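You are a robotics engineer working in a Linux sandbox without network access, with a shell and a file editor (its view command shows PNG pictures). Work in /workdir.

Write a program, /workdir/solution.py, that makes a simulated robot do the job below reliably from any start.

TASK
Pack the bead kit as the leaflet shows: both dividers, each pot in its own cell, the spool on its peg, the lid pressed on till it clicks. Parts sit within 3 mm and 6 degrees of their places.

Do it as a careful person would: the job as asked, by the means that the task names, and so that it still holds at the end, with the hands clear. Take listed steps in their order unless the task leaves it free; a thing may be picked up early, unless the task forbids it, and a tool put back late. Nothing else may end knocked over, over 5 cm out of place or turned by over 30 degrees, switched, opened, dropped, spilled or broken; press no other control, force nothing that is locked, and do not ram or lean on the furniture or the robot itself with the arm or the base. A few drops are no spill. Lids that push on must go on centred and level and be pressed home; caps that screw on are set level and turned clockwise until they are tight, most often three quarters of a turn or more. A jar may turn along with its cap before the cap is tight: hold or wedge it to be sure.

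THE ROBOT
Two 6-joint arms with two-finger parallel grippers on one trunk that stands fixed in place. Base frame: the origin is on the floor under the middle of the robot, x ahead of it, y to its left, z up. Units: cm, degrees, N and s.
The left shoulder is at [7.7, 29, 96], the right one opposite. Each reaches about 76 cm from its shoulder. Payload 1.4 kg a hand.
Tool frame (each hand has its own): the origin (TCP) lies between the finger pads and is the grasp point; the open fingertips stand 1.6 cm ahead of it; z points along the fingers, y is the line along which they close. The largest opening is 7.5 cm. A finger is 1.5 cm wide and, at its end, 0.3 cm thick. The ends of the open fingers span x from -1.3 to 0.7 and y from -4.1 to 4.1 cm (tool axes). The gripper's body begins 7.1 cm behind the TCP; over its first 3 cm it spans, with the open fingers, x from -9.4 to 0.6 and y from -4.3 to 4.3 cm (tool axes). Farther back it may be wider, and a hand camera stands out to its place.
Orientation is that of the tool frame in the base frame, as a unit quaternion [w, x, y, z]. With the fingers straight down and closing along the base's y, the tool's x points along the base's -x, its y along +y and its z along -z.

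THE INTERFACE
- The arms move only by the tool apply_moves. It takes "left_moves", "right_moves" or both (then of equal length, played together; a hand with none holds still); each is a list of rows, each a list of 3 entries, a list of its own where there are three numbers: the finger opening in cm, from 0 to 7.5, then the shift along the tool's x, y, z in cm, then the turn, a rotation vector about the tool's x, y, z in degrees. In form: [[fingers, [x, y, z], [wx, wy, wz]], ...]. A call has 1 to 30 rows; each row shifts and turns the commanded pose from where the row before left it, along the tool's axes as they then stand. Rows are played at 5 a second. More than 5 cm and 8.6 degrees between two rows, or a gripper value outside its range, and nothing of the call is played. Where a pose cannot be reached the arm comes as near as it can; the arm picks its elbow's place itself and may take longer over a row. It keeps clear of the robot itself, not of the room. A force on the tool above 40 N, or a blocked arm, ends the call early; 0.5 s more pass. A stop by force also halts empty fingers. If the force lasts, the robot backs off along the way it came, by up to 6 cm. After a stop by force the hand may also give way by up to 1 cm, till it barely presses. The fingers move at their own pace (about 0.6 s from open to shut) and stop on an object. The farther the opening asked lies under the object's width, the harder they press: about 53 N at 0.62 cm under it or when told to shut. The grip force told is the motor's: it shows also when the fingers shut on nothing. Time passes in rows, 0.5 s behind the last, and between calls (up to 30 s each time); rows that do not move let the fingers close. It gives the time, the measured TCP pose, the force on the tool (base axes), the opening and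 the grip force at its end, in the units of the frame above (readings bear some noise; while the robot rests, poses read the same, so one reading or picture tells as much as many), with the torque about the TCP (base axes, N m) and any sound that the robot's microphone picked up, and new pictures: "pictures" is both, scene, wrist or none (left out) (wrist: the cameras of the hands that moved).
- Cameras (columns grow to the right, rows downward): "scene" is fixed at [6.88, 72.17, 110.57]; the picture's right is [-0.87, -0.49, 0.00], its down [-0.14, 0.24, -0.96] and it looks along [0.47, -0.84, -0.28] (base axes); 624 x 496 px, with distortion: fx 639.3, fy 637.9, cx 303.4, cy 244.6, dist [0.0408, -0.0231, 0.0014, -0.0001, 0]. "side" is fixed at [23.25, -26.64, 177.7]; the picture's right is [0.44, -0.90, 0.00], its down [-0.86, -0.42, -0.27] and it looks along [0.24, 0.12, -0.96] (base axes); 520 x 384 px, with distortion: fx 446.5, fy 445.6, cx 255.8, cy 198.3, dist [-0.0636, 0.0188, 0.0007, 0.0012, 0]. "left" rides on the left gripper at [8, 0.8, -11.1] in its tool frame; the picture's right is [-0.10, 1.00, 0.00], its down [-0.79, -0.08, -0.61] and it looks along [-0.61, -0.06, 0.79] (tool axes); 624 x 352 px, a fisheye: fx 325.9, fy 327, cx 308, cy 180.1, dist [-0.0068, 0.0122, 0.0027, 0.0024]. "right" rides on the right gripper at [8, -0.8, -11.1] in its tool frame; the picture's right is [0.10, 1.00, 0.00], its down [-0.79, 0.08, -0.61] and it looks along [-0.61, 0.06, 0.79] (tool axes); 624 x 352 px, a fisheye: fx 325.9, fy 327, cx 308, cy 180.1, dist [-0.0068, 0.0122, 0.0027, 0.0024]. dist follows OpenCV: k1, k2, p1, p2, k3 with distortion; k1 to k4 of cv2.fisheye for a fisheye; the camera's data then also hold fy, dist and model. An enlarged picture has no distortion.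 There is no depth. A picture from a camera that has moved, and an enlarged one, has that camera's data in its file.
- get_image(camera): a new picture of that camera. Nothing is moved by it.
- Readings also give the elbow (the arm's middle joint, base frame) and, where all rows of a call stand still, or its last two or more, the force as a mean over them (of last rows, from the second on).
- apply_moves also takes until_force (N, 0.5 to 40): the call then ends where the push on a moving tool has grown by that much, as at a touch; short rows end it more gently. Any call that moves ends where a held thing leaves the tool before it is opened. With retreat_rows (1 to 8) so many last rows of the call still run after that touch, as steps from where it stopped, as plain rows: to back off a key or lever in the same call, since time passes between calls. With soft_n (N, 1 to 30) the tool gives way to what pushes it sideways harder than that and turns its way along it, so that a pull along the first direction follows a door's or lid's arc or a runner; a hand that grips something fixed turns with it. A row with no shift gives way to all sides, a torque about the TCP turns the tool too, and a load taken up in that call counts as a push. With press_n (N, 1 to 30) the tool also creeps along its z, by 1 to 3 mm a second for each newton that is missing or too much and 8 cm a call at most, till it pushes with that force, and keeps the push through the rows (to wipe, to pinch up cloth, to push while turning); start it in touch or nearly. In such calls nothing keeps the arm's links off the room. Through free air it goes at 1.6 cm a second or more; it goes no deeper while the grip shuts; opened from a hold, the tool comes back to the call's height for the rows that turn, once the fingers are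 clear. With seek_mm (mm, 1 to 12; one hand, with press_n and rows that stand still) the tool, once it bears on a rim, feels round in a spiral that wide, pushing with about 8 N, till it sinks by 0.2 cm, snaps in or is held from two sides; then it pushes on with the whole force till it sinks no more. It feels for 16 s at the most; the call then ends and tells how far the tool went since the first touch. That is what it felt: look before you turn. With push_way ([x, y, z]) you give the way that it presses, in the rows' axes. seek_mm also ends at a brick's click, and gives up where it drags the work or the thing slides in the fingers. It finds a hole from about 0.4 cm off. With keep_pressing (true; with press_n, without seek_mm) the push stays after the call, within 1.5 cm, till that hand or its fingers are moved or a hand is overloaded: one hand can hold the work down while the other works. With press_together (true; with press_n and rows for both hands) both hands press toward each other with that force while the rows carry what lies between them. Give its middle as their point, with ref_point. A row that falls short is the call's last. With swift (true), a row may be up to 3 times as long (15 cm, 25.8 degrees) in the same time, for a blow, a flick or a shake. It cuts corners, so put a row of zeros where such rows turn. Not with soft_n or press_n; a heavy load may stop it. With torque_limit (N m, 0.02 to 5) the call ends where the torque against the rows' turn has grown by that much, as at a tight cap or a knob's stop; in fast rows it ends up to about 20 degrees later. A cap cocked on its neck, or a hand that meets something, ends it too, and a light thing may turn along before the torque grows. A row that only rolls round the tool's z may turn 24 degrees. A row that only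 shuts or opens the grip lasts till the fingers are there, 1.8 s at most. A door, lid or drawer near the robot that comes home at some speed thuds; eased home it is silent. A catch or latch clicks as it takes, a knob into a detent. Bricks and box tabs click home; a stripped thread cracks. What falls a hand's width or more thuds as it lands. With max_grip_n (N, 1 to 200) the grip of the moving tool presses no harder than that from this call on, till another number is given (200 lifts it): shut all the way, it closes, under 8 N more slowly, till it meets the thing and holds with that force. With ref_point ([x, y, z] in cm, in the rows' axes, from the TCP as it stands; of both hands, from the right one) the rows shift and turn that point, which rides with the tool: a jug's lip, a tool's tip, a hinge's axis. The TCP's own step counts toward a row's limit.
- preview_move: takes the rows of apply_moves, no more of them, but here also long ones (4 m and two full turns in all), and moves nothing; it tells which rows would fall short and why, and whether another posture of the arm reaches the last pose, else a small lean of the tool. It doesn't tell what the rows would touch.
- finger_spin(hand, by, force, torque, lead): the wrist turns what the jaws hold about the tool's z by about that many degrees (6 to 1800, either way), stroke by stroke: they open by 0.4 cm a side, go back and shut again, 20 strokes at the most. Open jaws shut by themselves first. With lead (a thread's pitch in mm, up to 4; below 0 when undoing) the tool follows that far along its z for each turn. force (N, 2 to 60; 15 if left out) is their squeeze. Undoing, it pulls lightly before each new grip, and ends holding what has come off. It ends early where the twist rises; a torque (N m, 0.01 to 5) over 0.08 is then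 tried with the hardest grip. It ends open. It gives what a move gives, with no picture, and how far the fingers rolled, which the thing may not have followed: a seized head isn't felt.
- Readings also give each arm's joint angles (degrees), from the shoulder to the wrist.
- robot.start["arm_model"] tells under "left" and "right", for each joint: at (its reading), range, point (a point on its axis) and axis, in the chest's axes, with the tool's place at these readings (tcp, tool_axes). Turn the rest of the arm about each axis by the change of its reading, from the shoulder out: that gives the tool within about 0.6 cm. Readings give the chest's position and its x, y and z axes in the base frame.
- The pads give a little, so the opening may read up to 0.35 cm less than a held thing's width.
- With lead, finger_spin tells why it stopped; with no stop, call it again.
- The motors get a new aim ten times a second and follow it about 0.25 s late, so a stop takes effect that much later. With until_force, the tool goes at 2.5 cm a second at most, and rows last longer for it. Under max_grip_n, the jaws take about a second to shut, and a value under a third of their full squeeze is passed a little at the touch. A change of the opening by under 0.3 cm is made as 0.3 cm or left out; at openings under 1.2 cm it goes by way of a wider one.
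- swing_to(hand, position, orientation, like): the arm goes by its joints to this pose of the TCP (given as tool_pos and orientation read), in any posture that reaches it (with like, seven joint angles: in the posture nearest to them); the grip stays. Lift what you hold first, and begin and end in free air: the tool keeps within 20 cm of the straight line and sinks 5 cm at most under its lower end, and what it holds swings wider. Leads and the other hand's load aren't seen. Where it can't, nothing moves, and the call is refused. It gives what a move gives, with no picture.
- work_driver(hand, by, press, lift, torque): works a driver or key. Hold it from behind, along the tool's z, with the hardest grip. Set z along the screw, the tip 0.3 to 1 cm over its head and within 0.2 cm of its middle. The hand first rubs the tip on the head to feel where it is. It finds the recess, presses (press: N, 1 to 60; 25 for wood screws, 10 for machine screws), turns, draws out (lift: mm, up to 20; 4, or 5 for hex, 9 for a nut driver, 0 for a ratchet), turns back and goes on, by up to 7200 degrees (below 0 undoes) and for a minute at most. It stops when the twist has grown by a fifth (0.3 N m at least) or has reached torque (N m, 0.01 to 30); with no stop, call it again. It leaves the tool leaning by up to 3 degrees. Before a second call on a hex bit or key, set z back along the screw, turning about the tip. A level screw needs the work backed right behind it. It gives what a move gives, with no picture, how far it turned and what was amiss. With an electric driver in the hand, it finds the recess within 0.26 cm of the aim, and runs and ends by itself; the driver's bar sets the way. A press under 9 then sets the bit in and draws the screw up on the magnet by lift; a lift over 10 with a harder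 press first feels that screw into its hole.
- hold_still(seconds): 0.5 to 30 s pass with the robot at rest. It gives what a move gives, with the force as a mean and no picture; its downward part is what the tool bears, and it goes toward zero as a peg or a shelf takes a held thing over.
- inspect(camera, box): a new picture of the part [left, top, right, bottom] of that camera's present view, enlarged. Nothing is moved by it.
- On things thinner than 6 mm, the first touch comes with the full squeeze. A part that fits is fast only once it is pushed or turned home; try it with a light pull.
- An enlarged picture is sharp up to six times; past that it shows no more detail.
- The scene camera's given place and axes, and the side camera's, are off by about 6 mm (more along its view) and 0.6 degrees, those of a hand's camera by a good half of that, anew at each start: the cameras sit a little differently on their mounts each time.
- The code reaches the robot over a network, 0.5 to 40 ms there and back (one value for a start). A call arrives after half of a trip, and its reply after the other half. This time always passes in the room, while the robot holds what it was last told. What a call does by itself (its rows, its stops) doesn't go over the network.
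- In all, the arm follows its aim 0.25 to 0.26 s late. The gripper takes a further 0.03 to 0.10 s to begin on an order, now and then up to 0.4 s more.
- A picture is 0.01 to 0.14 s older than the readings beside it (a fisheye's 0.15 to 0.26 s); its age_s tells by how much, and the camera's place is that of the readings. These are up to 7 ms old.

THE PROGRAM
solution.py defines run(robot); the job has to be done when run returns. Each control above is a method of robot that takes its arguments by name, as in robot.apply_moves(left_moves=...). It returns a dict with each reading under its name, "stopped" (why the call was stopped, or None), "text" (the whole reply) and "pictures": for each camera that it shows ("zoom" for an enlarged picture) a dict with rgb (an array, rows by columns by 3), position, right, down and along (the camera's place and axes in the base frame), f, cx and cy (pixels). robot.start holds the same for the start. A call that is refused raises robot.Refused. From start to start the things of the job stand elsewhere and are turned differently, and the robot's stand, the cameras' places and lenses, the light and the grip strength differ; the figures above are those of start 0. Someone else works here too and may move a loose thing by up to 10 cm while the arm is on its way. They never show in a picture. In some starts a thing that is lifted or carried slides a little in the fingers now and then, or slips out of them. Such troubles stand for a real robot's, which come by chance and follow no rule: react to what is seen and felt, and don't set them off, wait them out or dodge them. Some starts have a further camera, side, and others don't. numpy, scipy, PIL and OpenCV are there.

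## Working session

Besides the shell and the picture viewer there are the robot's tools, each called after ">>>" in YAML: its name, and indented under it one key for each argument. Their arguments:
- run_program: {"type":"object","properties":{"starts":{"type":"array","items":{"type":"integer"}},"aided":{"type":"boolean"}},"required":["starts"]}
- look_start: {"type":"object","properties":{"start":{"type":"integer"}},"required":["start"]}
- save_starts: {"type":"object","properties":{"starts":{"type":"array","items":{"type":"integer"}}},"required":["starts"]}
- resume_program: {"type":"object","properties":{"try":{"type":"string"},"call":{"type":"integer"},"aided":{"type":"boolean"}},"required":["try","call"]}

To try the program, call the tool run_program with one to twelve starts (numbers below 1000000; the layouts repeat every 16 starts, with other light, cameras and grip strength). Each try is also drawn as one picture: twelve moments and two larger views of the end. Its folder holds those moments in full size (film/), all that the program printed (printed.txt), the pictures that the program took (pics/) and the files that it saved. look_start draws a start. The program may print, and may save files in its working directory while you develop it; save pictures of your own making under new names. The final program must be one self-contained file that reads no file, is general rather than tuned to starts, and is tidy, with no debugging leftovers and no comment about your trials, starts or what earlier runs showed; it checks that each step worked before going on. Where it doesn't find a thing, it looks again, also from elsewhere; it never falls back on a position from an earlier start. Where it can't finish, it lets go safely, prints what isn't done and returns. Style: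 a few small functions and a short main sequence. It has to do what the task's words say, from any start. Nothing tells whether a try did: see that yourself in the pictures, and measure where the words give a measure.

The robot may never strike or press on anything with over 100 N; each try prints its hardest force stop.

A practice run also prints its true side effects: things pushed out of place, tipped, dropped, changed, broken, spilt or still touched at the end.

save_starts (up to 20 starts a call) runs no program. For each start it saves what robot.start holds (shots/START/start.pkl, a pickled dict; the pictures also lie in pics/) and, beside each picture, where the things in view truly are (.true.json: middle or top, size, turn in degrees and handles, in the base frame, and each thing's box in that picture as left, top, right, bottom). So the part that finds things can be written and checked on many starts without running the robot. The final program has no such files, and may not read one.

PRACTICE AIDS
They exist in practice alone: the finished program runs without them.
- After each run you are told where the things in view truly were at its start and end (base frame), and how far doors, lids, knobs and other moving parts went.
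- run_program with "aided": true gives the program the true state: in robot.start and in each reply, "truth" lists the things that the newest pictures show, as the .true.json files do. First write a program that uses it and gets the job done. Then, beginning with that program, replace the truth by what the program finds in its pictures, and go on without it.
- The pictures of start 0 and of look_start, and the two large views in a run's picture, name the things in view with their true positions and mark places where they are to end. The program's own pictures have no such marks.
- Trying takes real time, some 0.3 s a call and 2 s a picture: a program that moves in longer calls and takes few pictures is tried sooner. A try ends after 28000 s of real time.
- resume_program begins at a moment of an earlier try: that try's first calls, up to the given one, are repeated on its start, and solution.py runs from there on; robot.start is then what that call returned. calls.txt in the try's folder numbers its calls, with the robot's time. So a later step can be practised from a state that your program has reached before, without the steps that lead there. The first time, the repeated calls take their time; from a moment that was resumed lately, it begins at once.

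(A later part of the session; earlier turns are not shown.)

```bash
cd /workdir; cat src/c_arm.py src/d_hand.py src/e_bench.py
```

```text
# ---------------------------------------------------------------- the arms

JOINTS = [0, 1, 3, 4, 5, 6]
SHOULDER, ELBOW, WRIST = 1, 2, slice(3, 6)
BREAKAWAY = np.array([0.6, 1.1, 1.0, 0.8, 0.7, 0.7])
DRAG = np.array([0.3, 0.95, 0.5, 0.55, 0.6, 0.45])
STIFFNESS = np.array([140, 140, 140, 35, 17.5, 17.5])  # N cm for a degree
HOME = np.array([0, 10, 97, 73, 90, 0])  # in this posture the joints' offsets turn the tool but don't shift it
SHAKE = [2, -1.7, 1.4, -1.2, 1, -0.85, 0.7, -0.55, 0.4, -0.25, 0]


class Arm:
    """Moves one arm by its joints. Poses are true poses: the joint readings plus their offsets."""

    def __init__(self, robot, side):
        model, chest = robot.start['arm_model'][side], robot.start['chest position']
        self.robot, self.side = robot, side
        self.at, self.axes = np.array(model['at'])[JOINTS], np.array(model['axis'])[JOINTS]
        self.axes /= norm(self.axes, axis=1, keepdims=True)
        self.pivots = np.array(model['point'])[JOINTS] + chest
        self.limits = (np.array(model['range'])[JOINTS] + [0.5, -0.5]).T
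        self.low, self.high = self.limits + [[2.5], [-2.5]]
        self.low[ELBOW] = 24
        self.rest = pose(*np.add(model['tcp'], chest))
        self.rest[:3, :3] = cv2.Rodrigues(cv2.Rodrigues(np.array(model['tool_axes']).T)[0])[0]
        self.sag, self.opening, self.heard = np.zeros(6), 7.5, ''
        self.correct(np.zeros(6))
        self.read(robot.start)
        self.halt()

    def halt(self):
        self.aim, self.commanded = self.q.copy(), self.chain(self.q)[0]

    def chain(self, q, tip=np.eye(4)):
        """The pose of the tool, or of a tip on it, at these joint angles, and its shift and turn for a degree of each."""
        T, axes, pivots = np.eye(4), [], []
        for axis, pivot, angle in zip(self.axes, self.pivots, q - self.at):
            axes.append(T[:3, :3] @ axis)
            pivots.append(place(T, pivot))
            turn = pose(0, 0, 0, *axis * angle)
            turn[:3, 3] = pivot - turn[:3, :3] @ pivot
            T = T @ turn
        T = T @ self.rest @ tip
        return T, np.vstack([np.radians(np.cross(axes, T[:3, 3] - pivots)).T, np.transpose(axes)])

    def correct(self, offset):
        self.offset, self.shift = offset, pose(*gap(self.chain(HOME + offset)[0], self.chain(HOME)[0])[:3])
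        self.base = place(self.shift, self.pivots[0])[:2]

    def true_chain(self, q, tip=np.eye(4)):
        T, slope = self.chain(q + self.offset, tip)
        return self.shift @ T, slope

    def pose_at(self, q):
        return self.true_chain(q)[0]

    @property
    def pose(self):
        return self.pose_at(self.q)

    def bearing(self, point):
        return np.degrees(np.arctan2(point[1] - self.base[1], point[0] - self.base[0]))

    def solve(self, goal, q=None):
        """The joint readings that come nearest to a pose, and how far they stay from it."""
        if q is None:
            q = np.array([self.axes[0, 2] * self.bearing(goal[:3, 3]), 40, 80, 50, 90, 0])
        weight = np.array([1, 1, 1, 0.35, 0.35, 0.35])
        for _ in range(14):
            T, slope = self.true_chain(q)
            miss, slope = weight * gap(T, goal), weight[:, None] * slope
            if norm(miss) < 0.005:
                break
            slope *= np.where(slope.T @ miss > 0, q < self.high, q > self.low)
            step = np.linalg.solve(slope.T @ slope + 1e-4 * np.eye(6), slope.T @ miss)
            q = np.clip(q + step * min(1, 30 / abs(step).max()), self.low, self.high)
        return q, norm(miss)

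    def reaches(self, *goals):
        return all(self.solve(goal)[1] < 0.05 for goal in goals)

    def read(self, reply):
        """Takes in a reply; the tool's pose sharpens the rounded joint readings."""
        q = np.array(reply[self.side + '_joint angles'])[JOINTS]
        w, *v = reply[self.side + '_orientation']
        read = pose(*reply[self.side + '_tool_pos'], *np.multiply(v, 2 * np.degrees(np.arctan2(norm(v), w)) / norm(v)))
        T, slope = self.chain(q)
        sure = np.array([100, 100, 100, 25, 25, 25])
        self.q = q + np.linalg.lstsq(np.vstack([slope * sure[:, None], 30 * np.eye(6)]),
                                     np.r_[gap(T, read) * sure, np.zeros(6)], rcond=None)[0]
        self.width = reply[self.side + '_gripper_width']
        self.heard += str(reply.get('heard') or '')

    def rows_to(self, aim):
        step = six(inv(self.commanded) @ self.chain(aim)[0]).round(2).reshape(2, 3)
        if max(norm(step, axis=1) / [4.5, 8]) > 1:
            return self.rows_to((self.aim + aim) / 2) + self.rows_to(aim)
        self.aim, self.commanded = aim, self.commanded @ pose(*step.ravel())
        return [[self.opening, *step.tolist()]]

    def play(self, aims):
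        """Sends the motors through these joint angles, a row for each. Readings of idle joints are averaged."""
        old, alone = self.q, np.all(np.equal(aims, self.aim) | np.isclose(aims, self.q + self.sag), axis=0)
        rows = [row for aim in np.clip(aims, *self.limits) for row in self.rows_to(aim)]
        for first in range(0, len(rows), 30):
            reply = self.robot.apply_moves(**{self.side + '_moves': rows[first:first + 30]}, pictures='none')
            self.read(reply)
            if reply['stopped'] or 'out of reach' in reply['text']:
                self.halt()
                raise Trouble(reply['stopped'] or f'the {self.side} arm fell short')
        self.q = np.where(alone & (abs(self.q - old) < 0.4), (2 * old + self.q) / 3, self.q)

    def line(self, start, goal, pace):
        """The aims that take the tool from some joint angles straight to a pose, starting and ending gently."""
        end, miss = self.solve(goal)
        if miss > 3:
            raise Trouble(f'a pose is beyond the {self.side} arm')
        a, b = self.pose_at(start)[:3, 3], self.pose_at(end)[:3, 3]
        count = int(max(norm(b - a) / pace, abs(end - start).sum() / 9, abs(end - start).max() / 4.5)) + 2
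        aims = []
        for share in np.cumsum(np.r_[0.5, np.ones(count - 2), 0.5]) / (count - 1):
            q = start + share * (end - start)
            T = self.pose_at(q)
            T[:3, 3] = a + share * (b - a)
            straight, miss = self.solve(T, q)
            aims.append((straight if miss < 0.05 else q) + self.sag)
        return aims

    def move(self, goal, pace=2.5):
        aims = self.line(self.aim - self.sag, goal, pace)
        self.play(aims + aims[-1:])

    def glide(self, goal, pace=0.6):
        """A short straight move in which each joint is led by as much as its friction holds it back."""
        aims = self.line(self.q, goal, pace)
        lead = DRAG * np.clip((aims[-1] - self.sag - self.q) / 0.4, -1, 1)
        self.play([aim + lead for aim in aims + aims[-1:]])

    def settle(self, goal, pace=1.5):
        """Goes to a pose and ends with a dying shake, which frees the joints from their friction."""
        aims = self.line(self.aim - self.sag, goal, pace)
        self.play(aims + [aims[-1] + size * BREAKAWAY * [1, 1, -1, 1, 1, 1] for size in SHAKE])
        self.sag += 0.6 * np.clip(self.aim - self.q, -2, 2) - 0.6 * self.sag

    def raised(self, goal, height):
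        """The pose from which the shoulder alone lowers the tool by height to a pose."""
        q = self.solve(goal)[0]
        q[SHOULDER] += height / self.true_chain(q)[1][2, SHOULDER]
        return self.pose_at(q)

    def sink(self, depth):
        """Lowers the tool by the shoulder alone, while friction locks the other joints. Gives how far it sank."""
        before, slope = self.true_chain(self.q)
        turn, aims = max(0.55, abs(depth / slope[2, SHOULDER])), np.tile(self.aim, (6, 1))
        leads = DRAG[SHOULDER] + turn * np.array([0.25, 0.5, 0.75, 1, 1, 1])
        aims[:, SHOULDER] = (self.q + self.sag)[SHOULDER] + np.sign(depth) * leads
        self.play(list(aims))
        return before[2, 3] - self.pose[2, 3]

    def push(self, force):
        """Bears straight down with this force, by leading each joint as far as it gives under the load."""
        lead = -force * np.degrees(self.true_chain(self.q)[1][2]) / STIFFNESS
        goal = self.q + self.sag + lead
        self.play([*np.linspace(self.aim, goal, 6)[1:], goal, goal])

    def relax(self):
        self.play([self.q + self.sag])

    def grip(self, opening):
        self.opening = opening
        self.play([self.aim] * 2)

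    def wrist_miss(self, goal, tip):
        """The turns of the wrist joints after which the shoulder alone would take the tip to a place and heading."""
        q, joints, parts = self.q.copy(), [1, 3, 4, 5], [0, 1, 2, 5]
        for _ in range(3):
            T, slope = self.true_chain(q, tip)
            q[joints] += np.linalg.solve(slope[parts][:, joints], gap(T, goal)[parts])
        return (q - self.q)[WRIST]

    def tap_wrist(self, turns, within):
        """Turns the wrist joints by small angles, in taps that just overcome their friction."""
        goal, strength, rest = self.q[WRIST] + turns, np.full(3, 0.75), self.q + self.sag
        for _ in range(12):
            before, rest, tap = self.q[WRIST], rest.copy(), np.zeros(6)
            need = (goal - before) * (abs(goal - before) > within)
            if not need.any():
                return
            rest[WRIST] = np.where(need, goal + self.sag[WRIST], rest[WRIST])
            tap[WRIST] = np.sign(need) * strength + 0.8 * need
            self.play([rest + tap, rest, rest])
            share = (self.q[WRIST] - before) / np.where(need, need, np.inf)
            strength += (need != 0) * (0.2 * (share < 0.3) - 0.15 * (share > 1.5))


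def gap(T, goal):
    """Shift and turn, in base axes, from one pose to another."""
    return np.r_[goal[:3, 3] - T[:3, 3], six(goal @ inv(T))[3:]]


# ---------------------------------------------------------------- the hands

FINGERTIP = np.array([0.62, 0.17, 1.6])
PAD = pose(z=-1.05)
CARRY = TABLE + 13


class Hand(Arm):
    """An arm with its camera and what it holds."""

    def __init__(self, robot, side):
        super().__init__(robot, side)
        self.lens = robot.start['pictures'][side]
        camera = pose(*self.lens['position'])
        camera[:3, :3] = np.transpose([self.lens[axis] for axis in ('right', 'down', 'along')])
        self.mount = inv(self.pose) @ camera
        self.gains = white_balance(self.lens['rgb'])
        self.inward = -np.sign(self.base[1])
        self.held = self.hold = None  # the thing in the fingers and its pose in the tool frame

    @property
    def load(self):
        """The pose of the thing in the fingers."""
        return self.pose @ self.hold

    def look(self, points=None):
        """The camera's whole view, or an enlarged one of these points."""
        camera = self.pose @ self.mount
        if points is None:
            return View(self.robot.get_image(camera=self.side)['pictures'][self.side], camera, self.gains)
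        pixels, size = project(self.lens, place(inv(camera), points)), np.array(self.lens['rgb'].shape[1::-1])
        box = np.r_[np.clip(pixels.min(axis=0) - 6, 0, size - 40), np.clip(pixels.max(axis=0) + 6, 40, size)]
        reply = self.robot.inspect(camera=self.side, box=box.astype(int).tolist())
        return View(reply['pictures']['zoom'], camera, self.gains)

    def perch(self, radius, inward, height, pitch=0):
        """The pose within reach that is nearest to one given in polar terms about the arm's own base."""
        return self.pose_at(self.solve(pose(*self.base, rz=inward * self.inward) @ tool(radius, 0, TABLE + height, 0, pitch))[0])

    @property
    def lookout(self):
        """A pose out of the other hand's way, from which the camera watches the middle of the table."""
        x, y = self.base + [24, 0]
        return self.pose_at(self.solve(tool(x, y, TABLE + 28, np.degrees(np.arctan2(-y, 42 - x)), 35))[0])

    def park(self):
        """Goes to the lookout, and opens if empty."""
        goal, self.opening = self.lookout, 0 if self.held else 7.5
        if norm(gap(self.pose, goal) / [3, 3, 3, 15, 15, 15]) > 1 or self.width < self.opening - 0.5:
            self.travel(goal)

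    def above(self, goal):
        """A pose at carrying height over a goal, nearer to the base if need be; None if there is none."""
        for back in (0, 2, 4):
            T = goal.copy()
            T[:3, 3] += place(pose(rz=self.bearing(T[:3, 3])), [-back, 0, max(0, CARRY - T[2, 3])])
            if self.reaches(T):
                return T

    def travel(self, goal):
        """Goes up, across and down to a pose."""
        away = gap(self.pose, goal)
        if norm(away[:2]) > 3 or norm(away[3:]) > 12:
            for T in (self.pose, goal):
                over = self.above(T)
                if T[2, 3] < CARRY - 1.5 and over is not None:
                    self.move(over)
        self.move(goal)

    def touch_down(self):
        """Sinks until something stops the hand."""
        for _ in range(5):
            if self.sink(0.8) < 0.3:
                return

    def let_go(self):
        """Opens the fingers a little and lifts them clear."""
        self.relax()
        self.held = None
        self.grip(min(7.5, self.width + 1))
        self.glide(lifted(self.pose, 2))
        self.move(lifted(self.pose, 3.5))

    def withdraw(self):
        """Rises from wherever it was stopped, with its load if it still has one."""
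        self.grip(self.opening)
        if self.held and self.width < 0.1:
            self.held.pose, self.held = flat(self.load, TABLE), None
        if self.pose[2, 3] < CARRY - 3:
            if not self.held:
                self.let_go()
            self.move(lifted(self.pose, max(1, CARRY - self.pose[2, 3])))

    def effort(self, T, opening, obstacles):
        """How awkward a pose is with the fingers this far apart; inf if the hand can't take it."""
        if abs(wrap(yaw_of(T) + 180 - self.bearing(T[:3, 3]))) > 112:
            return np.inf
        q, miss = self.solve(T)
        fingers = place(T, [[x, side * (opening / 2 + 0.35), z] for side in (-1, 1)
                            for x, z in ((-0.7, 1.6), (0, 1.6), (0.7, 1.6), (-1.3, 0.5), (0, 0.5), (0.7, 0.5))])
        camera = place(T, self.mount[:3, 3] - [[0, 0, 0], [0, 0, 5]])
        if miss > 0.05 or camera[0, 2] < TABLE + 2.6:
            return np.inf
        room = min([2] + [min(*distance(fingers, other), *distance(camera, other) - 2.5) for other in obstacles])
        return (max(0, 70 - q[ELBOW], q[ELBOW] - 130) / 10) ** 2 + max(0, q[3] - 74) / 4 + (q[5] / 75) ** 2 + 1.5 / max(room, 0.01) - 0.75

    def find_fingertips(self):
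        """Corrects the camera's place on the hand by where it sees the two open fingertips."""
        self.grip(7.5)
        tips = (FINGERTIP + [0, self.width / 2, 0]) * [[1, -1, 1], [1, 1, 1]]
        view = self.look(place(self.pose, tips * [1, 1.3, 1]))
        dark, seen = np.uint8(view.colours == 0), []
        scale = view.lens['f'] / 14.5
        for pixel in view.pixels(place(self.pose, tips)):
            left, top = np.maximum(pixel - 1.4 * scale, 0).astype(int)
            window = dark[top:int(pixel[1] + 1.4 * scale), left:int(pixel[0] + 1.4 * scale)]
            parts = cv2.connectedComponents(cv2.morphologyEx(window, cv2.MORPH_OPEN, np.ones((3, 3))))[1]
            rows, columns = np.nonzero(parts == np.bincount(parts[-1], minlength=2)[1:].argmax() + 1)
            if len(rows) == 0 or rows.min() == 0:
                return False
            seen.append([left + columns[rows < rows.min() + 0.15 * scale].mean(), top + rows.min()])
        fit = least_squares(lambda shift: (project(view.lens, place(inv(pose(*shift) @ self.mount), tips)) - seen).ravel(),
                            np.zeros(3))
        if norm(fit.x) > 1.5 or norm(fit.fun) > 0.15 * scale:
            return False
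        self.mount = pose(*fit.x) @ self.mount
        return True


def flat(T, height):
    """The pose set upright at this height."""
    return pose(T[0, 3], T[1, 3], height, rz=yaw_of(T))


def lifted(T, height):
    return pose(z=height) @ T


def around(thing, T, margin):
    length, width, height = thing.size
    return place(T, prism(length + 2 * margin, width + 2 * margin, 0, height, width / 2 + margin if thing.round else 0.01))


def distance(points, thing):
    """How far points are from the thing's box."""
    x, y, z = abs(place(inv(thing.pose), points) - [0, 0, thing.size[2] / 2]).T
    length, width, height = np.divide(thing.size, 2)
    beyond = [np.hypot(x, y) - length, z - height] if thing.round else [x - length, y - width, z - height]
    return norm(np.maximum(beyond, 0), axis=0)


# ---------------------------------------------------------------- knowing where things are

class Bench:
    """The two hands and what is known of the things on the table."""

    def __init__(self, robot):
        self.hands = [Hand(robot, 'left'), Hand(robot, 'right')]
        self.case, self.dividers, self.pots, self.spool, self.lid = make_kit()
        self.rack = Thing('rack', (16, 10, 1.2), [], [], [])
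        self.packed = []
        self.table, self.front, self.surveys = TABLE, None, 0
        self.sightings = []  # for each place of the case: (hand, joint readings, its pose seen from the tool)

    @property
    def loose(self):
        """The things that are still to be packed, in the leaflet's order."""
        return [thing for thing in (*self.dividers, *self.pots, self.spool, self.lid) if thing not in self.packed]

    def holder(self, thing):
        return next((hand for hand in self.hands if hand.held is thing), None)

    def other(self, hand):
        return self.hands[hand is self.hands[0]]

    def use(self, hand):
        self.other(hand).park()
        return hand

    def obstacles(self, thing):
        for other in self.packed:
            other.pose = self.case.pose @ other.seat
        return [other for other in (*self.loose, *self.packed, self.case, self.rack) if other is not thing]

    def in_fingers_way(self, thing):
        """What the fingers must avoid with this thing. Low things are held by their top edges, clear of what they stand in."""
        return [other for other in self.obstacles(thing) if other in self.loose or thing.size[2] > RIM]

    def overview(self, hand):
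        """Views of the table from above, from other places each time."""
        self.use(hand).opening, views, vary = 0, [], (self.surveys + 1) % 3 - 1
        for radius, inward, height, pitch in ((34, 40, 30, 5), (36, 5, 32, 25), (24, -10, 28, 0)):
            hand.travel(hand.perch(radius + 2 * vary, inward - 8 * vary, height, pitch))
            views.append(hand.look())
        return views

    def find(self, views, thing, *where, **options):
        T, score = search(views, thing, *where, **options)
        note('find', thing.name, six(T), score)
        if score < 0.2:
            raise Trouble(f'the {thing.name} is not to be seen')
        thing.pose = T

    def survey(self):
        """Finds the case, the loose things and the table's front edge."""
        views = [view for hand in self.hands for view in self.overview(hand)]
        self.surveys += 1
        case, (long, short) = self.case, self.dividers
        self.find(views, case, case.pose[:3, 3], 20, yaw_of(case.pose) + np.arange(-87, 90, 3))
        for thing in [thing for thing in self.loose[::-1] if not self.holder(thing)]:
            if thing is long:
                near = short.pose if long.pose is None else long.pose
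                self.find(views, long, near[:3, 3], (7, 1.5), yaw_of(near) + np.arange(-6, 7, 3))
            elif thing.round:
                self.find(views, thing, (50, -4, self.table), (28, 44))
                thing.foot = FLOOR * (distance(place(thing.pose, [[0, 0, 1]]), case)[0] == 0)
            else:
                self.find(views, thing, (50, 8, self.table + thing.foot), (28, 42), taken=case.pose if thing is self.lid else None)
        if self.rack.pose is None:
            xs = np.arange(15, 50, 0.5)
            self.front = xs[np.argmax(np.median(evidence(views, WOOD, xs, np.arange(-25, 25), self.table), axis=0) > 0)]
            self.rack.pose = pose(*(long.pose + short.pose)[:2, 3] / 2, self.table, rz=yaw_of(short.pose))
            note('front', self.front)

    def calibrate(self):
        """Works out each arm's joint offsets from how its camera sees the case in several postures."""
        case, sightings = self.case, []
        for hand in self.hands:
            self.use(hand).opening = 0
            for side in ((0, 28, 5), (55, 22, -5), (-55, 21, 20), None):
                hand.travel(viewpoint(hand, case.pose[:3, 3], *side) if side else hand.lookout)
                guess = search([hand.look()], case, case.pose[:3, 3], 12, yaw_of(case.pose) + np.arange(-15, 16, 3))[0]
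                view = hand.look(around(case, guess, 2))
                seen, support = max((refine([view], case, guess @ pose(rz=half), (2, 2, 3, 6, 6, 8), 2) for half in (0, 180)),
                                    key=lambda fit: fit[1])
                note('calibrate', hand.side, six(seen), support)
                if support > 0.7:
                    sightings.append((hand, hand.q, inv(hand.pose) @ seen))
                    worst = self.solve_offsets([*self.sightings, sightings])
        if len(sightings) < 5 or worst > 8:
            raise Trouble('the views of the case disagree')
        self.sightings.append(sightings)

    def solve_offsets(self, places):
        """Fits the joint offsets, the table's height and the case's places to the sightings. Gives the worst miss."""
        def misses(x):
            for k, hand in enumerate(self.hands):
                hand.correct(x[6 * k:6 * k + 6])
            found = [x[:12] / np.tile([0.8, 0.8, 1.2, 3, 1.8, 2.2], 2), x[12:13] / 0.4]
            for sightings, (dx, dy, turn) in zip(places, x[13:].reshape(-1, 3)):
                seen = [hand.pose_at(q) @ T for hand, q, T in sightings]
                self.case.pose = flat(seen[0], TABLE + x[12]) @ pose(dx, dy, rz=turn)
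                found += [gap(T, self.case.pose) / [0.12, 0.12, 0.12, 0.3, 0.3, 0.2] for T in seen]
            return np.concatenate(found)

        start = np.r_[self.hands[0].offset, self.hands[1].offset, self.table - TABLE, np.zeros(3 * len(places))]
        x = least_squares(misses, start, loss='soft_l1', f_scale=2, max_nfev=15).x
        self.table = TABLE + x[12]
        if len(places[-1]) >= 5: note('offsets', x[:13], 'rms', np.sqrt(np.mean(misses(x)[13:] ** 2)), 'max', abs(misses(x)).max())
        return abs(misses(x)).max()

    def sight(self, hand, thing, span):
        """Measures a thing within span of its last place; True if it is there."""
        view = hand.look(around(thing, thing.pose, span) if span < 5 else None)
        yaws = yaw_of(thing.pose) + np.arange(-3 * span, 3 * span + 1, 1.5)
        guess, score = search([view], thing, (*thing.pose[:2, 3], self.table + thing.foot), span, yaws)
        if thing.round:
            guess = guess @ pose(rz=yaw_of(thing.pose))
        if thing in self.dividers:
            seen, support = refine([view], thing, guess, (2, 2, 0.05, 0.1, 0.1, 8), 0.5, (guess[2, 3] + 2.2, np.inf))
        else:
            seen, support = refine([view], thing, guess, (2, 2, 0.2, 0.3, 0.3, 8))
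        note('sight', thing.name, six(seen), 'moved', gap(thing.pose, seen)[:3], 'score', score, 'support', support)
        if score + support > 0.85:
            thing.pose = seen
        return score + support > 0.85

    def watch(self, eye, points):
        """An enlarged view of the case and these points. A hand with a load says where the case is; an idle one
        has its camera placed to agree."""
        case, guess = self.case, flat(self.case.pose, self.table)
        view = eye.look(np.vstack([around(case, guess, 0.8 if eye.held else 1.5), points]))
        slack = (1, 1, 0.15, 0.3, 0.3, 4) if eye.held else (1.5, 1.5, 1, 0.5, 0.5, 1)
        heights = (0, self.table + (2 if self.holder(self.lid) else 9))
        seen, support = refine([view], case, guess, slack, 1.2, heights)
        if support < 0.55:
            guess = search([view], case, guess[:3, 3], 5, yaw_of(guess) + np.arange(-9, 10, 3))[0]
            seen, support = max((seen, support), refine([view], case, guess, slack, 1.2, heights), key=lambda fit: fit[1])
        note('  case', eye.side, gap(case.pose, seen), 'support', support)
        if support < 0.4:
            raise Trouble('the case is not where it was')
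        if eye.held:
            case.pose = seen
        view.camera = case.pose @ inv(seen) @ view.camera
        return view

    def observe(self, hand):
        """Measures the case, and the thing that is held over it, from two sides. Gives the thing's pose in the case."""
        thing, other = hand.held, self.other(hand)
        points = around(thing, hand.load, 0.8)
        views = [self.watch(eye, points) for eye in ([other] if thing is self.lid else [hand, other])]
        slack = (0.5, 0.5, 0.3, 0.3, 0.3, 0.01) if thing.round else (0.5, 0.05, 0.3, 0.03, 4, 0.15)
        if thing is self.lid:
            slack = (0.5, 0.3, 0.2, 0.3, 0.7, 0.4)
        seen, support = refine(views, thing, hand.load, slack, 0.7, (self.case.pose[2, 3] + 2.5, np.inf))
        note('SEEN', thing.name, offness(inv(self.case.pose) @ seen, thing), 'change', six(inv(hand.load) @ seen), 'support', support)
        if support < 0.3:
            raise Trouble(f'the {thing.name} is not where it was held')
        hand.hold = inv(hand.pose) @ seen
        return inv(self.case.pose) @ seen

    def check(self):
        """Looks at the pots and the spool in the case, or the last divider; what is off its place counts as loose again."""
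        for hand in self.hands:
            hand.park()
        views = [self.watch(eye, around(self.case, lifted(self.case.pose, 2), 0)) for eye in self.hands]
        for thing in [thing for thing in self.packed if thing.round] or self.packed[-1:]:
            seat = self.case.pose @ thing.seat
            slack = (0.5, 0.5, 0.05, 0.1, 0.1, 0.01) if thing.round else (0.05, 0.05, 0.5, 0.03, 3, 0.15)
            thing.pose, support = refine(views, thing, seat, slack, 0.7, (seat[2, 3] + 2.1, np.inf))
            note('CHECK', thing.name, six(inv(seat) @ thing.pose), support)
            if norm(gap(seat, thing.pose)[:3]) > 0.24 or support < 0.35:
                self.packed.remove(thing)
                thing.foot = thing.pose[2, 3] - self.table


def viewpoint(hand, target, turn, height, pitch):
    """A pose from which the hand's camera sees a point from about this side, height and slant."""
    for share in (1, 0.6, 0.3, 0):
        for slant in range(pitch, 50, 5):
            away = height / np.cos(np.radians(25 + slant))
            T = (pose(*target) @ tool(0, 0, 0, hand.bearing(target) + share * turn, slant)
                 @ pose(0.42 * away - 8, 0, 11.1 - 0.91 * away))
            if hand.effort(T, 0, []) < 4:
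                return T
    raise Trouble(f'the {hand.side} hand finds no place to look from')
```

```bash
cd /workdir; cat src/f_move.py src/g_job.py; cat dev/debug.py; cat build.sh
```

```text
# ---------------------------------------------------------------- moving things

EASY, AWKWARD = 10, 60  # bounds on the effort of taking a thing somewhere


def stretch(bench, T):
    """How far the left arm has to stretch for the dividers, and the right one for the lid, with the case at a pose."""
    left, right = (norm(hand.base - place(T, [x, 0, 0])[:2]) for hand, x in zip(bench.hands, (3, 0)))
    return (max(0, left - 43) / 3) ** 2 + (max(0, right - 45) / 3) ** 2


def in_the_way(bench, thing, T):
    """What keeps a thing from standing at a pose; the rack stands for the table's edge too."""
    length, width, _ = thing.size
    covered = place(T, [[x, y, 1] for x in np.linspace(-length, length, 9) / 2 for y in np.linspace(-width, width, 5) / 2])
    if covered[:, 0].min() < bench.front + 1:
        return [bench.rack]
    return [other for other in bench.obstacles(thing) if other not in bench.packed and distance(covered, other).min() < 2.5]


def table_points(bench):
    return [np.array([x, y]) for x in np.arange(bench.front + 4, 56) for y in np.arange(-36, 30)]


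def free_spots(bench, thing, cost):
    """Free places on the table for a thing, the cheapest few for each of its headings, as (cost, pose) pairs."""
    points, spots = sorted(table_points(bench), key=cost), []
    for yaw in [0] if thing.round else range(0, 180, 30):
        chosen = []
        for point in points:
            T = pose(*point, bench.table, rz=yaw)
            if len(chosen) < 3 and all(norm(point - other) > 6 for other in chosen) and not in_the_way(bench, thing, T):
                chosen.append(point)
                spots += [(cost(point), turned) for turned in thing.turned(T)]
    return spots


def aside(hand, T, clearance):
    """A cost for places that favours those within easy reach of a hand, but clear of a pose."""
    return lambda point: max(0, clearance - norm(point - T[:2, 3])) + norm(point - hand.base - [34, 0]) / 20


def between(bench, takers):
    """A cost for places that favours those near the case which both hands can reach, the takers with ease."""
    return lambda point: norm(point - bench.case.pose[:2, 3]) / 10 + sum(
        (max(0, norm(point - hand.base) - (44 if hand in takers else 54)) / 3) ** 2 for hand in bench.hands)


def spread(thing, width):
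    """How far the fingers open to take a thing; in the case there is little room."""
    return min(7.5, width + (1.2 if thing.round and thing.foot else 3))


def plan(bench, hands, thing, targets, pitches, least):
    """The easiest way to take a thing to one of the targets, which are (cost, pose) pairs.

    Gives the hand, the thing's pose now, the target, its pose in the hand and the width held; or None.
    """
    obstacles, best = bench.in_fingers_way(thing), None
    for pitch in pitches:
        for hand in [hand for hand in hands if not hand.held]:
            for x, y, z, yaw, width in thing.grips:
                grasp, cost, ends = tool(x, y, z, yaw, pitch) @ PAD, pitch / 20 + 10 * (width > 6), []
                for options, opening in (([(0, T) for T in thing.turned(thing.pose)], spread(thing, width)), (targets, width + 0.8)):
                    if cost < least:
                        effort, T = min(((extra + hand.effort(T @ grasp, opening, obstacles), T) for extra, T in options),
                                        key=lambda option: option[0])
                        cost, ends = cost + effort, ends + [T]
                if cost < least:
                    best, least = (hand, *ends, inv(grasp), width), cost
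    note('plan', thing.name, least, best and (best[0].side, six(best[2])[[0, 1, 5]], 'pitch', round(np.degrees(np.arccos(min(1, -best[3][2, 2]))))))
    return best


def pick_up(bench, thing, way):
    """Takes a thing in the planned way; False if it was not there."""
    hand, thing.pose, _, hold, width = way
    bench.use(hand).opening = spread(thing, width)
    expected = thing.pose
    steep, top = hold[2, 2] < -0.7, place(expected, [0, 0, thing.size[2]])
    hand.travel(expected @ inv(hold) @ pose(z=-5) if steep else viewpoint(hand, top, 0, 12, 30))
    if not bench.sight(hand, thing, 2.5):
        bench.sight(hand, thing, 12) or bench.survey()
        return False
    grasp = thing.pose @ inv(hold)
    if norm(gap(expected, thing.pose)[:2]) > 2 or not hand.reaches(grasp):
        return False
    hand.settle(grasp @ pose(z=-2.7))
    for _ in range(3):
        hand.glide(grasp)
        if norm(gap(hand.pose, grasp)[:3]) < 0.35:
            break
    along, _, depth = (inv(hand.pose) @ grasp)[:3, 3]
    hand.grip(0)
    note('gripped', hand.width, six(inv(hand.pose) @ grasp), 'q', hand.q)
    if not max(0.1, width - 0.6) < hand.width < width + 0.6:
        hand.grip(spread(thing, width))
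        hand.move(grasp @ pose(z=-5))
        return False
    hand.held, hand.hold = thing, pose(along, 0, depth) @ hold
    hand.glide(lifted(hand.pose, 1.5))
    hand.move(lifted(hand.pose, 2.5))
    return True


def set_down(bench, hand, target):
    thing, goal = hand.held, target @ inv(hand.hold)
    hand.travel(lifted(goal, 2.5))
    hand.glide(hand.raised(goal, 1))
    hand.touch_down()
    note('set down', gap(hand.pose, goal))
    thing.pose, thing.foot = flat(hand.load, bench.table), 0
    hand.let_go()


def shift(bench, thing, targets):
    """Takes a thing to one of the targets on the table."""
    for _ in range(5):
        way = plan(bench, bench.hands, thing, targets, (0, 10, 20, 30, 40, 50, 55, 60), AWKWARD)
        if way is None:
            break
        if pick_up(bench, thing, way):
            return set_down(bench, way[0], way[2])
    raise Trouble(f'the {thing.name} could not be picked up')


def put_away(bench, hand):
    """Stands the held thing on the table, well clear of the case."""
    thing, obstacles = hand.held, bench.obstacles(hand.held)
    spots = free_spots(bench, thing, aside(hand, bench.case.pose, 0 if thing is bench.case else 28))
    set_down(bench, hand, min(spots, key=lambda spot: spot[0] + hand.effort(spot[1] @ inv(hand.hold), hand.width + 1, obstacles))[1])


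def fetch(bench, thing, hands):
    """Picks a thing up for packing, by way of the table if it stands far off. Gives the hand."""
    least = AWKWARD if thing in bench.dividers else EASY
    for _ in range(6):
        way = plan(bench, hands, thing, [(0, T) for T in thing.turned(bench.case.pose @ thing.seat)], (0, 10, 20), least)
        if way is None and least == AWKWARD:
            break
        if way is None:
            shift(bench, thing, free_spots(bench, thing, between(bench, hands)))
            least = AWKWARD
        elif pick_up(bench, thing, way):
            return way[0]
    raise Trouble(f'the {thing.name} could not be picked up')


def turn_case(bench, divider):
    """Stands the case within easy reach, with this divider's slots in line with the left arm."""
    case, hand, spots = bench.case, bench.hands[0], []
    slots = case.pose @ divider.seat
    if abs(wrap(yaw_of(slots) - hand.bearing(slots[:2, 3]), 180)) < 4 and stretch(bench, case.pose) < 8:
        return
    for point, half in product(table_points(bench), (0, 180)):
        T = flat(pose(*point, rz=hand.bearing(point) + half) @ inv(divider.seat), bench.table)
        if stretch(bench, T) < 14:
            things = in_the_way(bench, case, T)
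            if all(thing.round for thing in things):
                spots.append((stretch(bench, T) + 2 * len(things), T, things))
    if not spots:
        raise Trouble('there is no room for the case')
    _, T, things = min(spots, key=lambda spot: spot[0])
    note('case to', six(T), 'cost', _, [thing.name for thing in things])
    for thing in things:
        shift(bench, thing, free_spots(bench, thing, aside(bench.hands[1], T, 17)))
    shift(bench, case, [(0, T)])


# ---------------------------------------------------------------- the steps

def hover(bench, hand, target):
    """Holds the load at a pose in the case, and corrects that by what the cameras see."""
    hand.travel(lifted(bench.case.pose @ target @ inv(hand.hold), 1.5))
    hand.settle(bench.case.pose @ target @ inv(hand.hold))
    bench.observe(hand)
    hand.settle(bench.case.pose @ target @ inv(hand.hold))


def lower(bench, hand, target, lead, height, within, beyond):
    """Aims a leading point of the load at a pose in the case from about this height, and sinks it there and beyond.

    Gives the load's pose in the case.
    """
    for round_ in range(8):
        goal, tip = bench.case.pose @ target @ lead, hand.hold @ lead
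        miss, away = abs(hand.wrist_miss(goal, tip)), gap(hand.pose @ tip, goal)
        note('AIM', hand.wrist_miss(goal, tip), 'away', away, 'q', hand.q)
        if miss.max() > 1.3 or norm(away[3:5]) > 1.5 + 1.4 * max(height, -away[2]):
            hand.glide(hand.raised(goal @ inv(tip), height))
        elif not 0.15 < -away[2] < height + 0.4:
            hand.sink(-away[2] - height)
        elif round_ and (miss < within).all():
            break
        hand.tap_wrist(np.clip(hand.wrist_miss(goal, tip), -1.5, 1.5), 0.7 * np.array(within))
        bench.observe(hand)
    hand.sink(beyond - away[2])
    return bench.observe(hand)


def ends(thing, seat, T):
    """How far the two ends of a thing at a pose are from their places."""
    points = np.multiply([[-0.5, 0, 0], [0.5, 0, 0]], thing.size)
    return place(inv(seat) @ T, points) - points


def slot_in(bench, hand, seat):
    """Leads the held divider into its slots, near corner first, and pushes it home; True if it went in."""
    thing = hand.held
    lead = pose(-thing.size[0] / 2)
    gate = seat @ lead @ pose(0.2, 0, RIM - FLOOR + 0.1, ry=-2.5) @ inv(lead)
    hover(bench, hand, lifted(gate, 1.2))
    off = ends(thing, seat, lower(bench, hand, gate, lead, 0.7, (0.25, 0.16, 0.3), 1.2))
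    for _ in range(3):
        note('ENDS', off.ravel())
        if off[:, 2].max() > 1.95 and abs(off[:, 1]).max() < 0.25:
            hand.sink(0.7)
            off = ends(thing, seat, bench.observe(hand))
    if off[:, 2].max() > 1.95 or abs(off[:, 1]).max() > 0.2:
        return False
    for height in (1.2, -0.3, -0.6):
        hand.glide(lifted(bench.case.pose @ seat @ inv(hand.hold), height))
        off = ends(thing, seat, bench.observe(hand))
        note('DOWN', off.ravel())
        if off[:, 2].max() < 0.12:
            break
    return off[:, 2].max() < 0.9


def set_in(bench, hand, seat):
    """Stands the held pot or spool on its place; True if it is there."""
    thing, lead = hand.held, np.eye(4)
    hover(bench, hand, lifted(seat, 5))
    seen = lower(bench, hand, lifted(seat, RIM - FLOOR - 0.1), lead, 0.8, (0.2, 0.2, 3) if thing is bench.spool else (0.3, 0.4, 3), 0.8)
    if seen[2, 3] > 2.55:
        hand.sink(0.7)
        if bench.observe(hand)[2, 3] > 2.55:
            return False
    for _ in range(4):
        if thing is bench.spool:
            hand.glide(lifted(bench.case.pose @ seat @ inv(hand.hold), -0.3))
            seen = bench.observe(hand)
        else:
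            seen = lower(bench, hand, seat, lead, 0.65, (0.2, 0.25, 3), 0.1)
        if norm(gap(seen, seat)[:2]) < (0.25 if thing is bench.spool else 0.14) and seen[2, 3] < FLOOR + 0.2:
            return True
    return False


def put_on(bench, hand, seat):
    """Hooks the held lid over the far end of the case, draws it level and presses it; True if it clicked."""
    lead, hand.heard = pose(8.4), ''
    gate = seat @ lead @ pose(0.1, 0, RIM - seat[2, 3], ry=1.5) @ inv(lead)
    hover(bench, hand, inv(bench.case.pose) @ hand.raised(bench.case.pose @ gate @ inv(hand.hold), 2.4) @ hand.hold)
    height = lower(bench, hand, gate, lead, 2.4, (0.35, 0.2, 0.45), 0.8)[2, 3]
    if height > RIM + 0.5:
        raise Trouble('the lid stands on the pots')
    if height < RIM - 0.17:
        hand.glide(bench.case.pose @ seat @ pose(-0.4) @ inv(hand.hold))
        for force in (8, 14, 20, 25, 30, 35):
            hand.push(force)
            note('PUSH', force, hand.heard, offness(inv(bench.case.pose) @ hand.load, hand.held))
            if 'snap' in hand.heard:
                return True
    return False


def pack(bench, thing):
    """Takes a thing to its place in the case, and lets go only once it sits there."""
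    case, hands = bench.case, bench.hands
    if thing in bench.dividers:
        turn_case(bench, thing)
        if len(bench.sightings) < 2:
            bench.calibrate()
    if thing is bench.lid:
        hands = [min(hands, key=lambda hand: abs(wrap(yaw_of(case.pose) - hand.bearing(case.pose[:2, 3]), 180)))]
    hand = bench.use(bench.holder(thing) or fetch(bench, thing, hands))
    obstacles = bench.in_fingers_way(thing)
    seat = min(thing.turned(thing.seat), key=lambda T: hand.effort(case.pose @ T @ inv(hand.hold), hand.width + 0.8, obstacles))
    step = put_on if thing is bench.lid else set_in if thing.round else slot_in
    for _ in range(5):
        if step(bench, hand, seat):
            break
        hand.relax()
        hand.sink(-2)
    else:
        raise Trouble(f'the {thing.name} does not go in')
    bench.packed.append(thing)
    hand.let_go()
    if thing is not bench.lid:
        bench.check()


def get_ready(bench):
    """Finds the case, and learns the cameras' places and the arms' errors."""
    found = [search(bench.overview(hand), bench.case, (50, 0, TABLE), (28, 40)) for hand in bench.hands]
    bench.case.pose, score = max(found, key=lambda pair: pair[1])
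    note('case', six(bench.case.pose), score)
    for hand in bench.hands:
        for inward in (20, 35, 5):
            bench.use(hand).travel(hand.perch(42, inward, 18))
            hand.gains = white_balance(hand.look().lens['rgb'])
            if hand.find_fingertips():
                break
        note('tips', inward, six(hand.mount))
    bench.calibrate()


def take_stock(bench):
    """Frees the hands and finds everything. A divider stays in the hand, as it can't stand on the table."""
    for hand in bench.hands:
        hand.withdraw()
        if hand.held and hand.held not in bench.dividers:
            put_away(bench, hand)
        hand.park()
    if not bench.sightings:
        get_ready(bench)
    bench.survey()
    if bench.packed:
        bench.check()


def leave(bench, hand):
    hand.withdraw()
    if hand.held:
        put_away(bench, hand)
    hand.park()


def attempt(bench, step, *arguments):
    """Runs a step; True if it worked."""
    try:
        step(bench, *arguments)
    except (Trouble, bench.hands[0].robot.Refused) as trouble:
        print(f'{step.__name__}: {trouble}')
        note('TROUBLE', trouble)
        return False
    return True


def work(bench, well=True):
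    for _ in range(20):
        if bench.loose:
            well = (well or attempt(bench, take_stock)) and attempt(bench, pack, bench.loose[0])
    for hand in bench.hands:
        attempt(bench, leave, hand)
    print('Not packed: ' + ', '.join(thing.name for thing in bench.loose) if bench.loose else 'The kit is packed and closed.')


def run(robot):
    work(Bench(robot), False)


# ================================================================ DEBUG
import pickle, os, traceback
np.set_printoptions(precision=2, suppress=True, linewidth=220, floatmode='fixed', sign=' ')
_D = dict(plays=[], fits=[], views=[], calls=[], t=0, truth={}, out=None, snaps={})
_NAMES = {'purple bead case': 'case', 'pink bead pot': 'pink pot', 'yellow bead pot': 'yellow pot', 'blue bead pot': 'blue pot', 'orange bead pot': 'orange pot', 'elastic cord spool': 'spool', 'clear case lid': 'lid', 'long divider': 'long divider', 'short divider': 'short divider'}


def note(*a):
    if _D['out']:
        print('%4.0f c%d v%d' % (_D['t'], len(_D['calls']), len(_D['views']) - 1), *['%.2f' % x if isinstance(x, (float, np.floating)) else x for x in a], file=_D['out'], flush=True)


class _Spy:
    def __init__(s, robot):
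        s.r = robot; s.start = robot.start; s.Refused = robot.Refused

    def __getattr__(s, name):
        def call(**k):
            r = getattr(s.r, name)(**k)
            _D['t'] = r.get('time', _D['t'])
            for t in r.get('truth') or []:
                if t['name'] in _NAMES: _D['truth'][_NAMES[t['name']]] = t
            _D['calls'].append((name, k, {a: b for a, b in r.items() if a != 'pictures'}))
            if name == 'apply_moves':
                extra = [l for l in r['text'].split('\n') if not l.startswith(('time', 'left_', 'right_', 'chest', 'truth', 'stops so far')) and 'joints allow' not in l]
                if r['stopped'] or extra: note('!!', str(r['stopped'])[:110], str(extra)[:200])
            return r
        return call


_View_init, _refine, _run = View.__init__, refine, run


def _view(self, picture, camera, gains):
    _View_init(self, picture, camera, gains)
    self.number = len(_D['views'])
    p = dict(picture); p['rgb'] = cv2.imencode('.png', picture['rgb'])[1]
    _D['views'].append(dict(pic=p, camera=camera, gains=gains, truth=dict(_D['truth']), t=_D['t'], call=len(_D['calls'])))


def refine(views, thing, guess, *a, **k):
    r = _refine(views, thing, guess, *a, **k)
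    for view in views:
        _D['fits'].append(dict(view=view.number, views=[v.number for v in views], camera=view.camera, name=thing.name, guess=guess, args=a, kw=k, T=r[0], support=r[1]))
    return r


_play = Arm.play


def _played(self, aims, **k):
    q, aim = self.q, self.aim
    try:
        _play(self, aims, **k)
    finally:
        _D['plays'].append(dict(side=self.side, q0=q, aim0=aim, aims=np.array(aims), q=self.q, sag=self.sag.copy(), offset=self.offset.copy(), call=len(_D['calls']), by=traceback.extract_stack()[-2].name))


def offness(T, thing):
    return min((six(inv(S) @ T) for S in ([thing.seat] if thing.round else thing.turned(thing.seat))), key=lambda v: abs(v[5]))


def _things(bench):
    return {t.name: t for t in (bench.case, *bench.dividers, *bench.pots, bench.spool, bench.lid, bench.rack)}


def _snap(bench, label, *args):
    hands = [{k: v.name if isinstance(v, Thing) else v for k, v in h.__dict__.items() if k not in ('robot', 'lens', 'reply')} for h in bench.hands]
    for h, d in zip(bench.hands, hands):
        d['lens'] = {k: v for k, v in h.lens.items() if k != 'rgb'}; d['shape'] = h.lens['rgb'].shape
    state = dict(hands=hands, things={n: (t.pose, t.foot) for n, t in _things(bench).items()}, packed=[t.name for t in bench.packed],
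                 rest={k: v for k, v in bench.__dict__.items() if k in ('table', 'front', 'surveys')},
                 sightings=[[(h.side, q, T) for h, q, T in s] for s in bench.sightings], args=[a.side if isinstance(a, Hand) else a.name if isinstance(a, Thing) else a for a in args])
    _D['snaps'][len(_D['calls'])] = (label, pickle.dumps(state))
    note('SNAP', label)


def _restore(robot, blob):
    state, bench = pickle.loads(blob), Bench.__new__(Bench)
    bench.case, bench.dividers, bench.pots, bench.spool, bench.lid = make_kit()
    bench.rack = Thing('rack', (16, 10, 1.2), [], [], [])
    things, bench.hands = _things(bench), []
    for d in state['hands']:
        h = Hand.__new__(Hand); h.__dict__.update(d); h.robot = robot; h.lens['rgb'] = np.zeros(d['shape'], np.uint8); h.held = things.get(h.held); h.reply = robot.start
        bench.hands.append(h)
    sides = {h.side: h for h in bench.hands}
    for n, (T, foot) in state['things'].items(): things[n].pose, things[n].foot = T, foot
    bench.packed = [things[n] for n in state['packed']]; bench.__dict__.update(state['rest'])
    bench.sightings = [[(sides[s], q, T) for s, q, T in l] for l in state['sightings']]
    return bench, [{**sides, **things}.get(a, a) if isinstance(a, str) else a for a in state['args']]


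def _snapped(name):
    f = globals().get(name)
    def g(bench, *args):
        _snap(bench, name + ' ' + ' '.join(a.name for a in args if isinstance(a, Thing)), *args)
        return f(bench, *args)
    if f: globals()[name] = g


for _n in ('pack', 'set_in', 'slot_in', 'put_on'): _snapped(_n)


def run(robot):
    View.__init__, Arm.play = _view, _played
    _D['out'] = open('out.txt', 'w')
    try:
        _run(_Spy(robot))
    except SystemExit:
        pass
    except Exception:
        note(traceback.format_exc()); print(traceback.format_exc()[-300:])
    finally:
        note('end'); _D['out'] = None
        pickle.dump(_D, open('log.pkl', 'wb'))
#!/bin/sh
cd /workdir; cat src/*.py $1 dev/debug.py > solution.py; python3 -m py_compile solution.py
```

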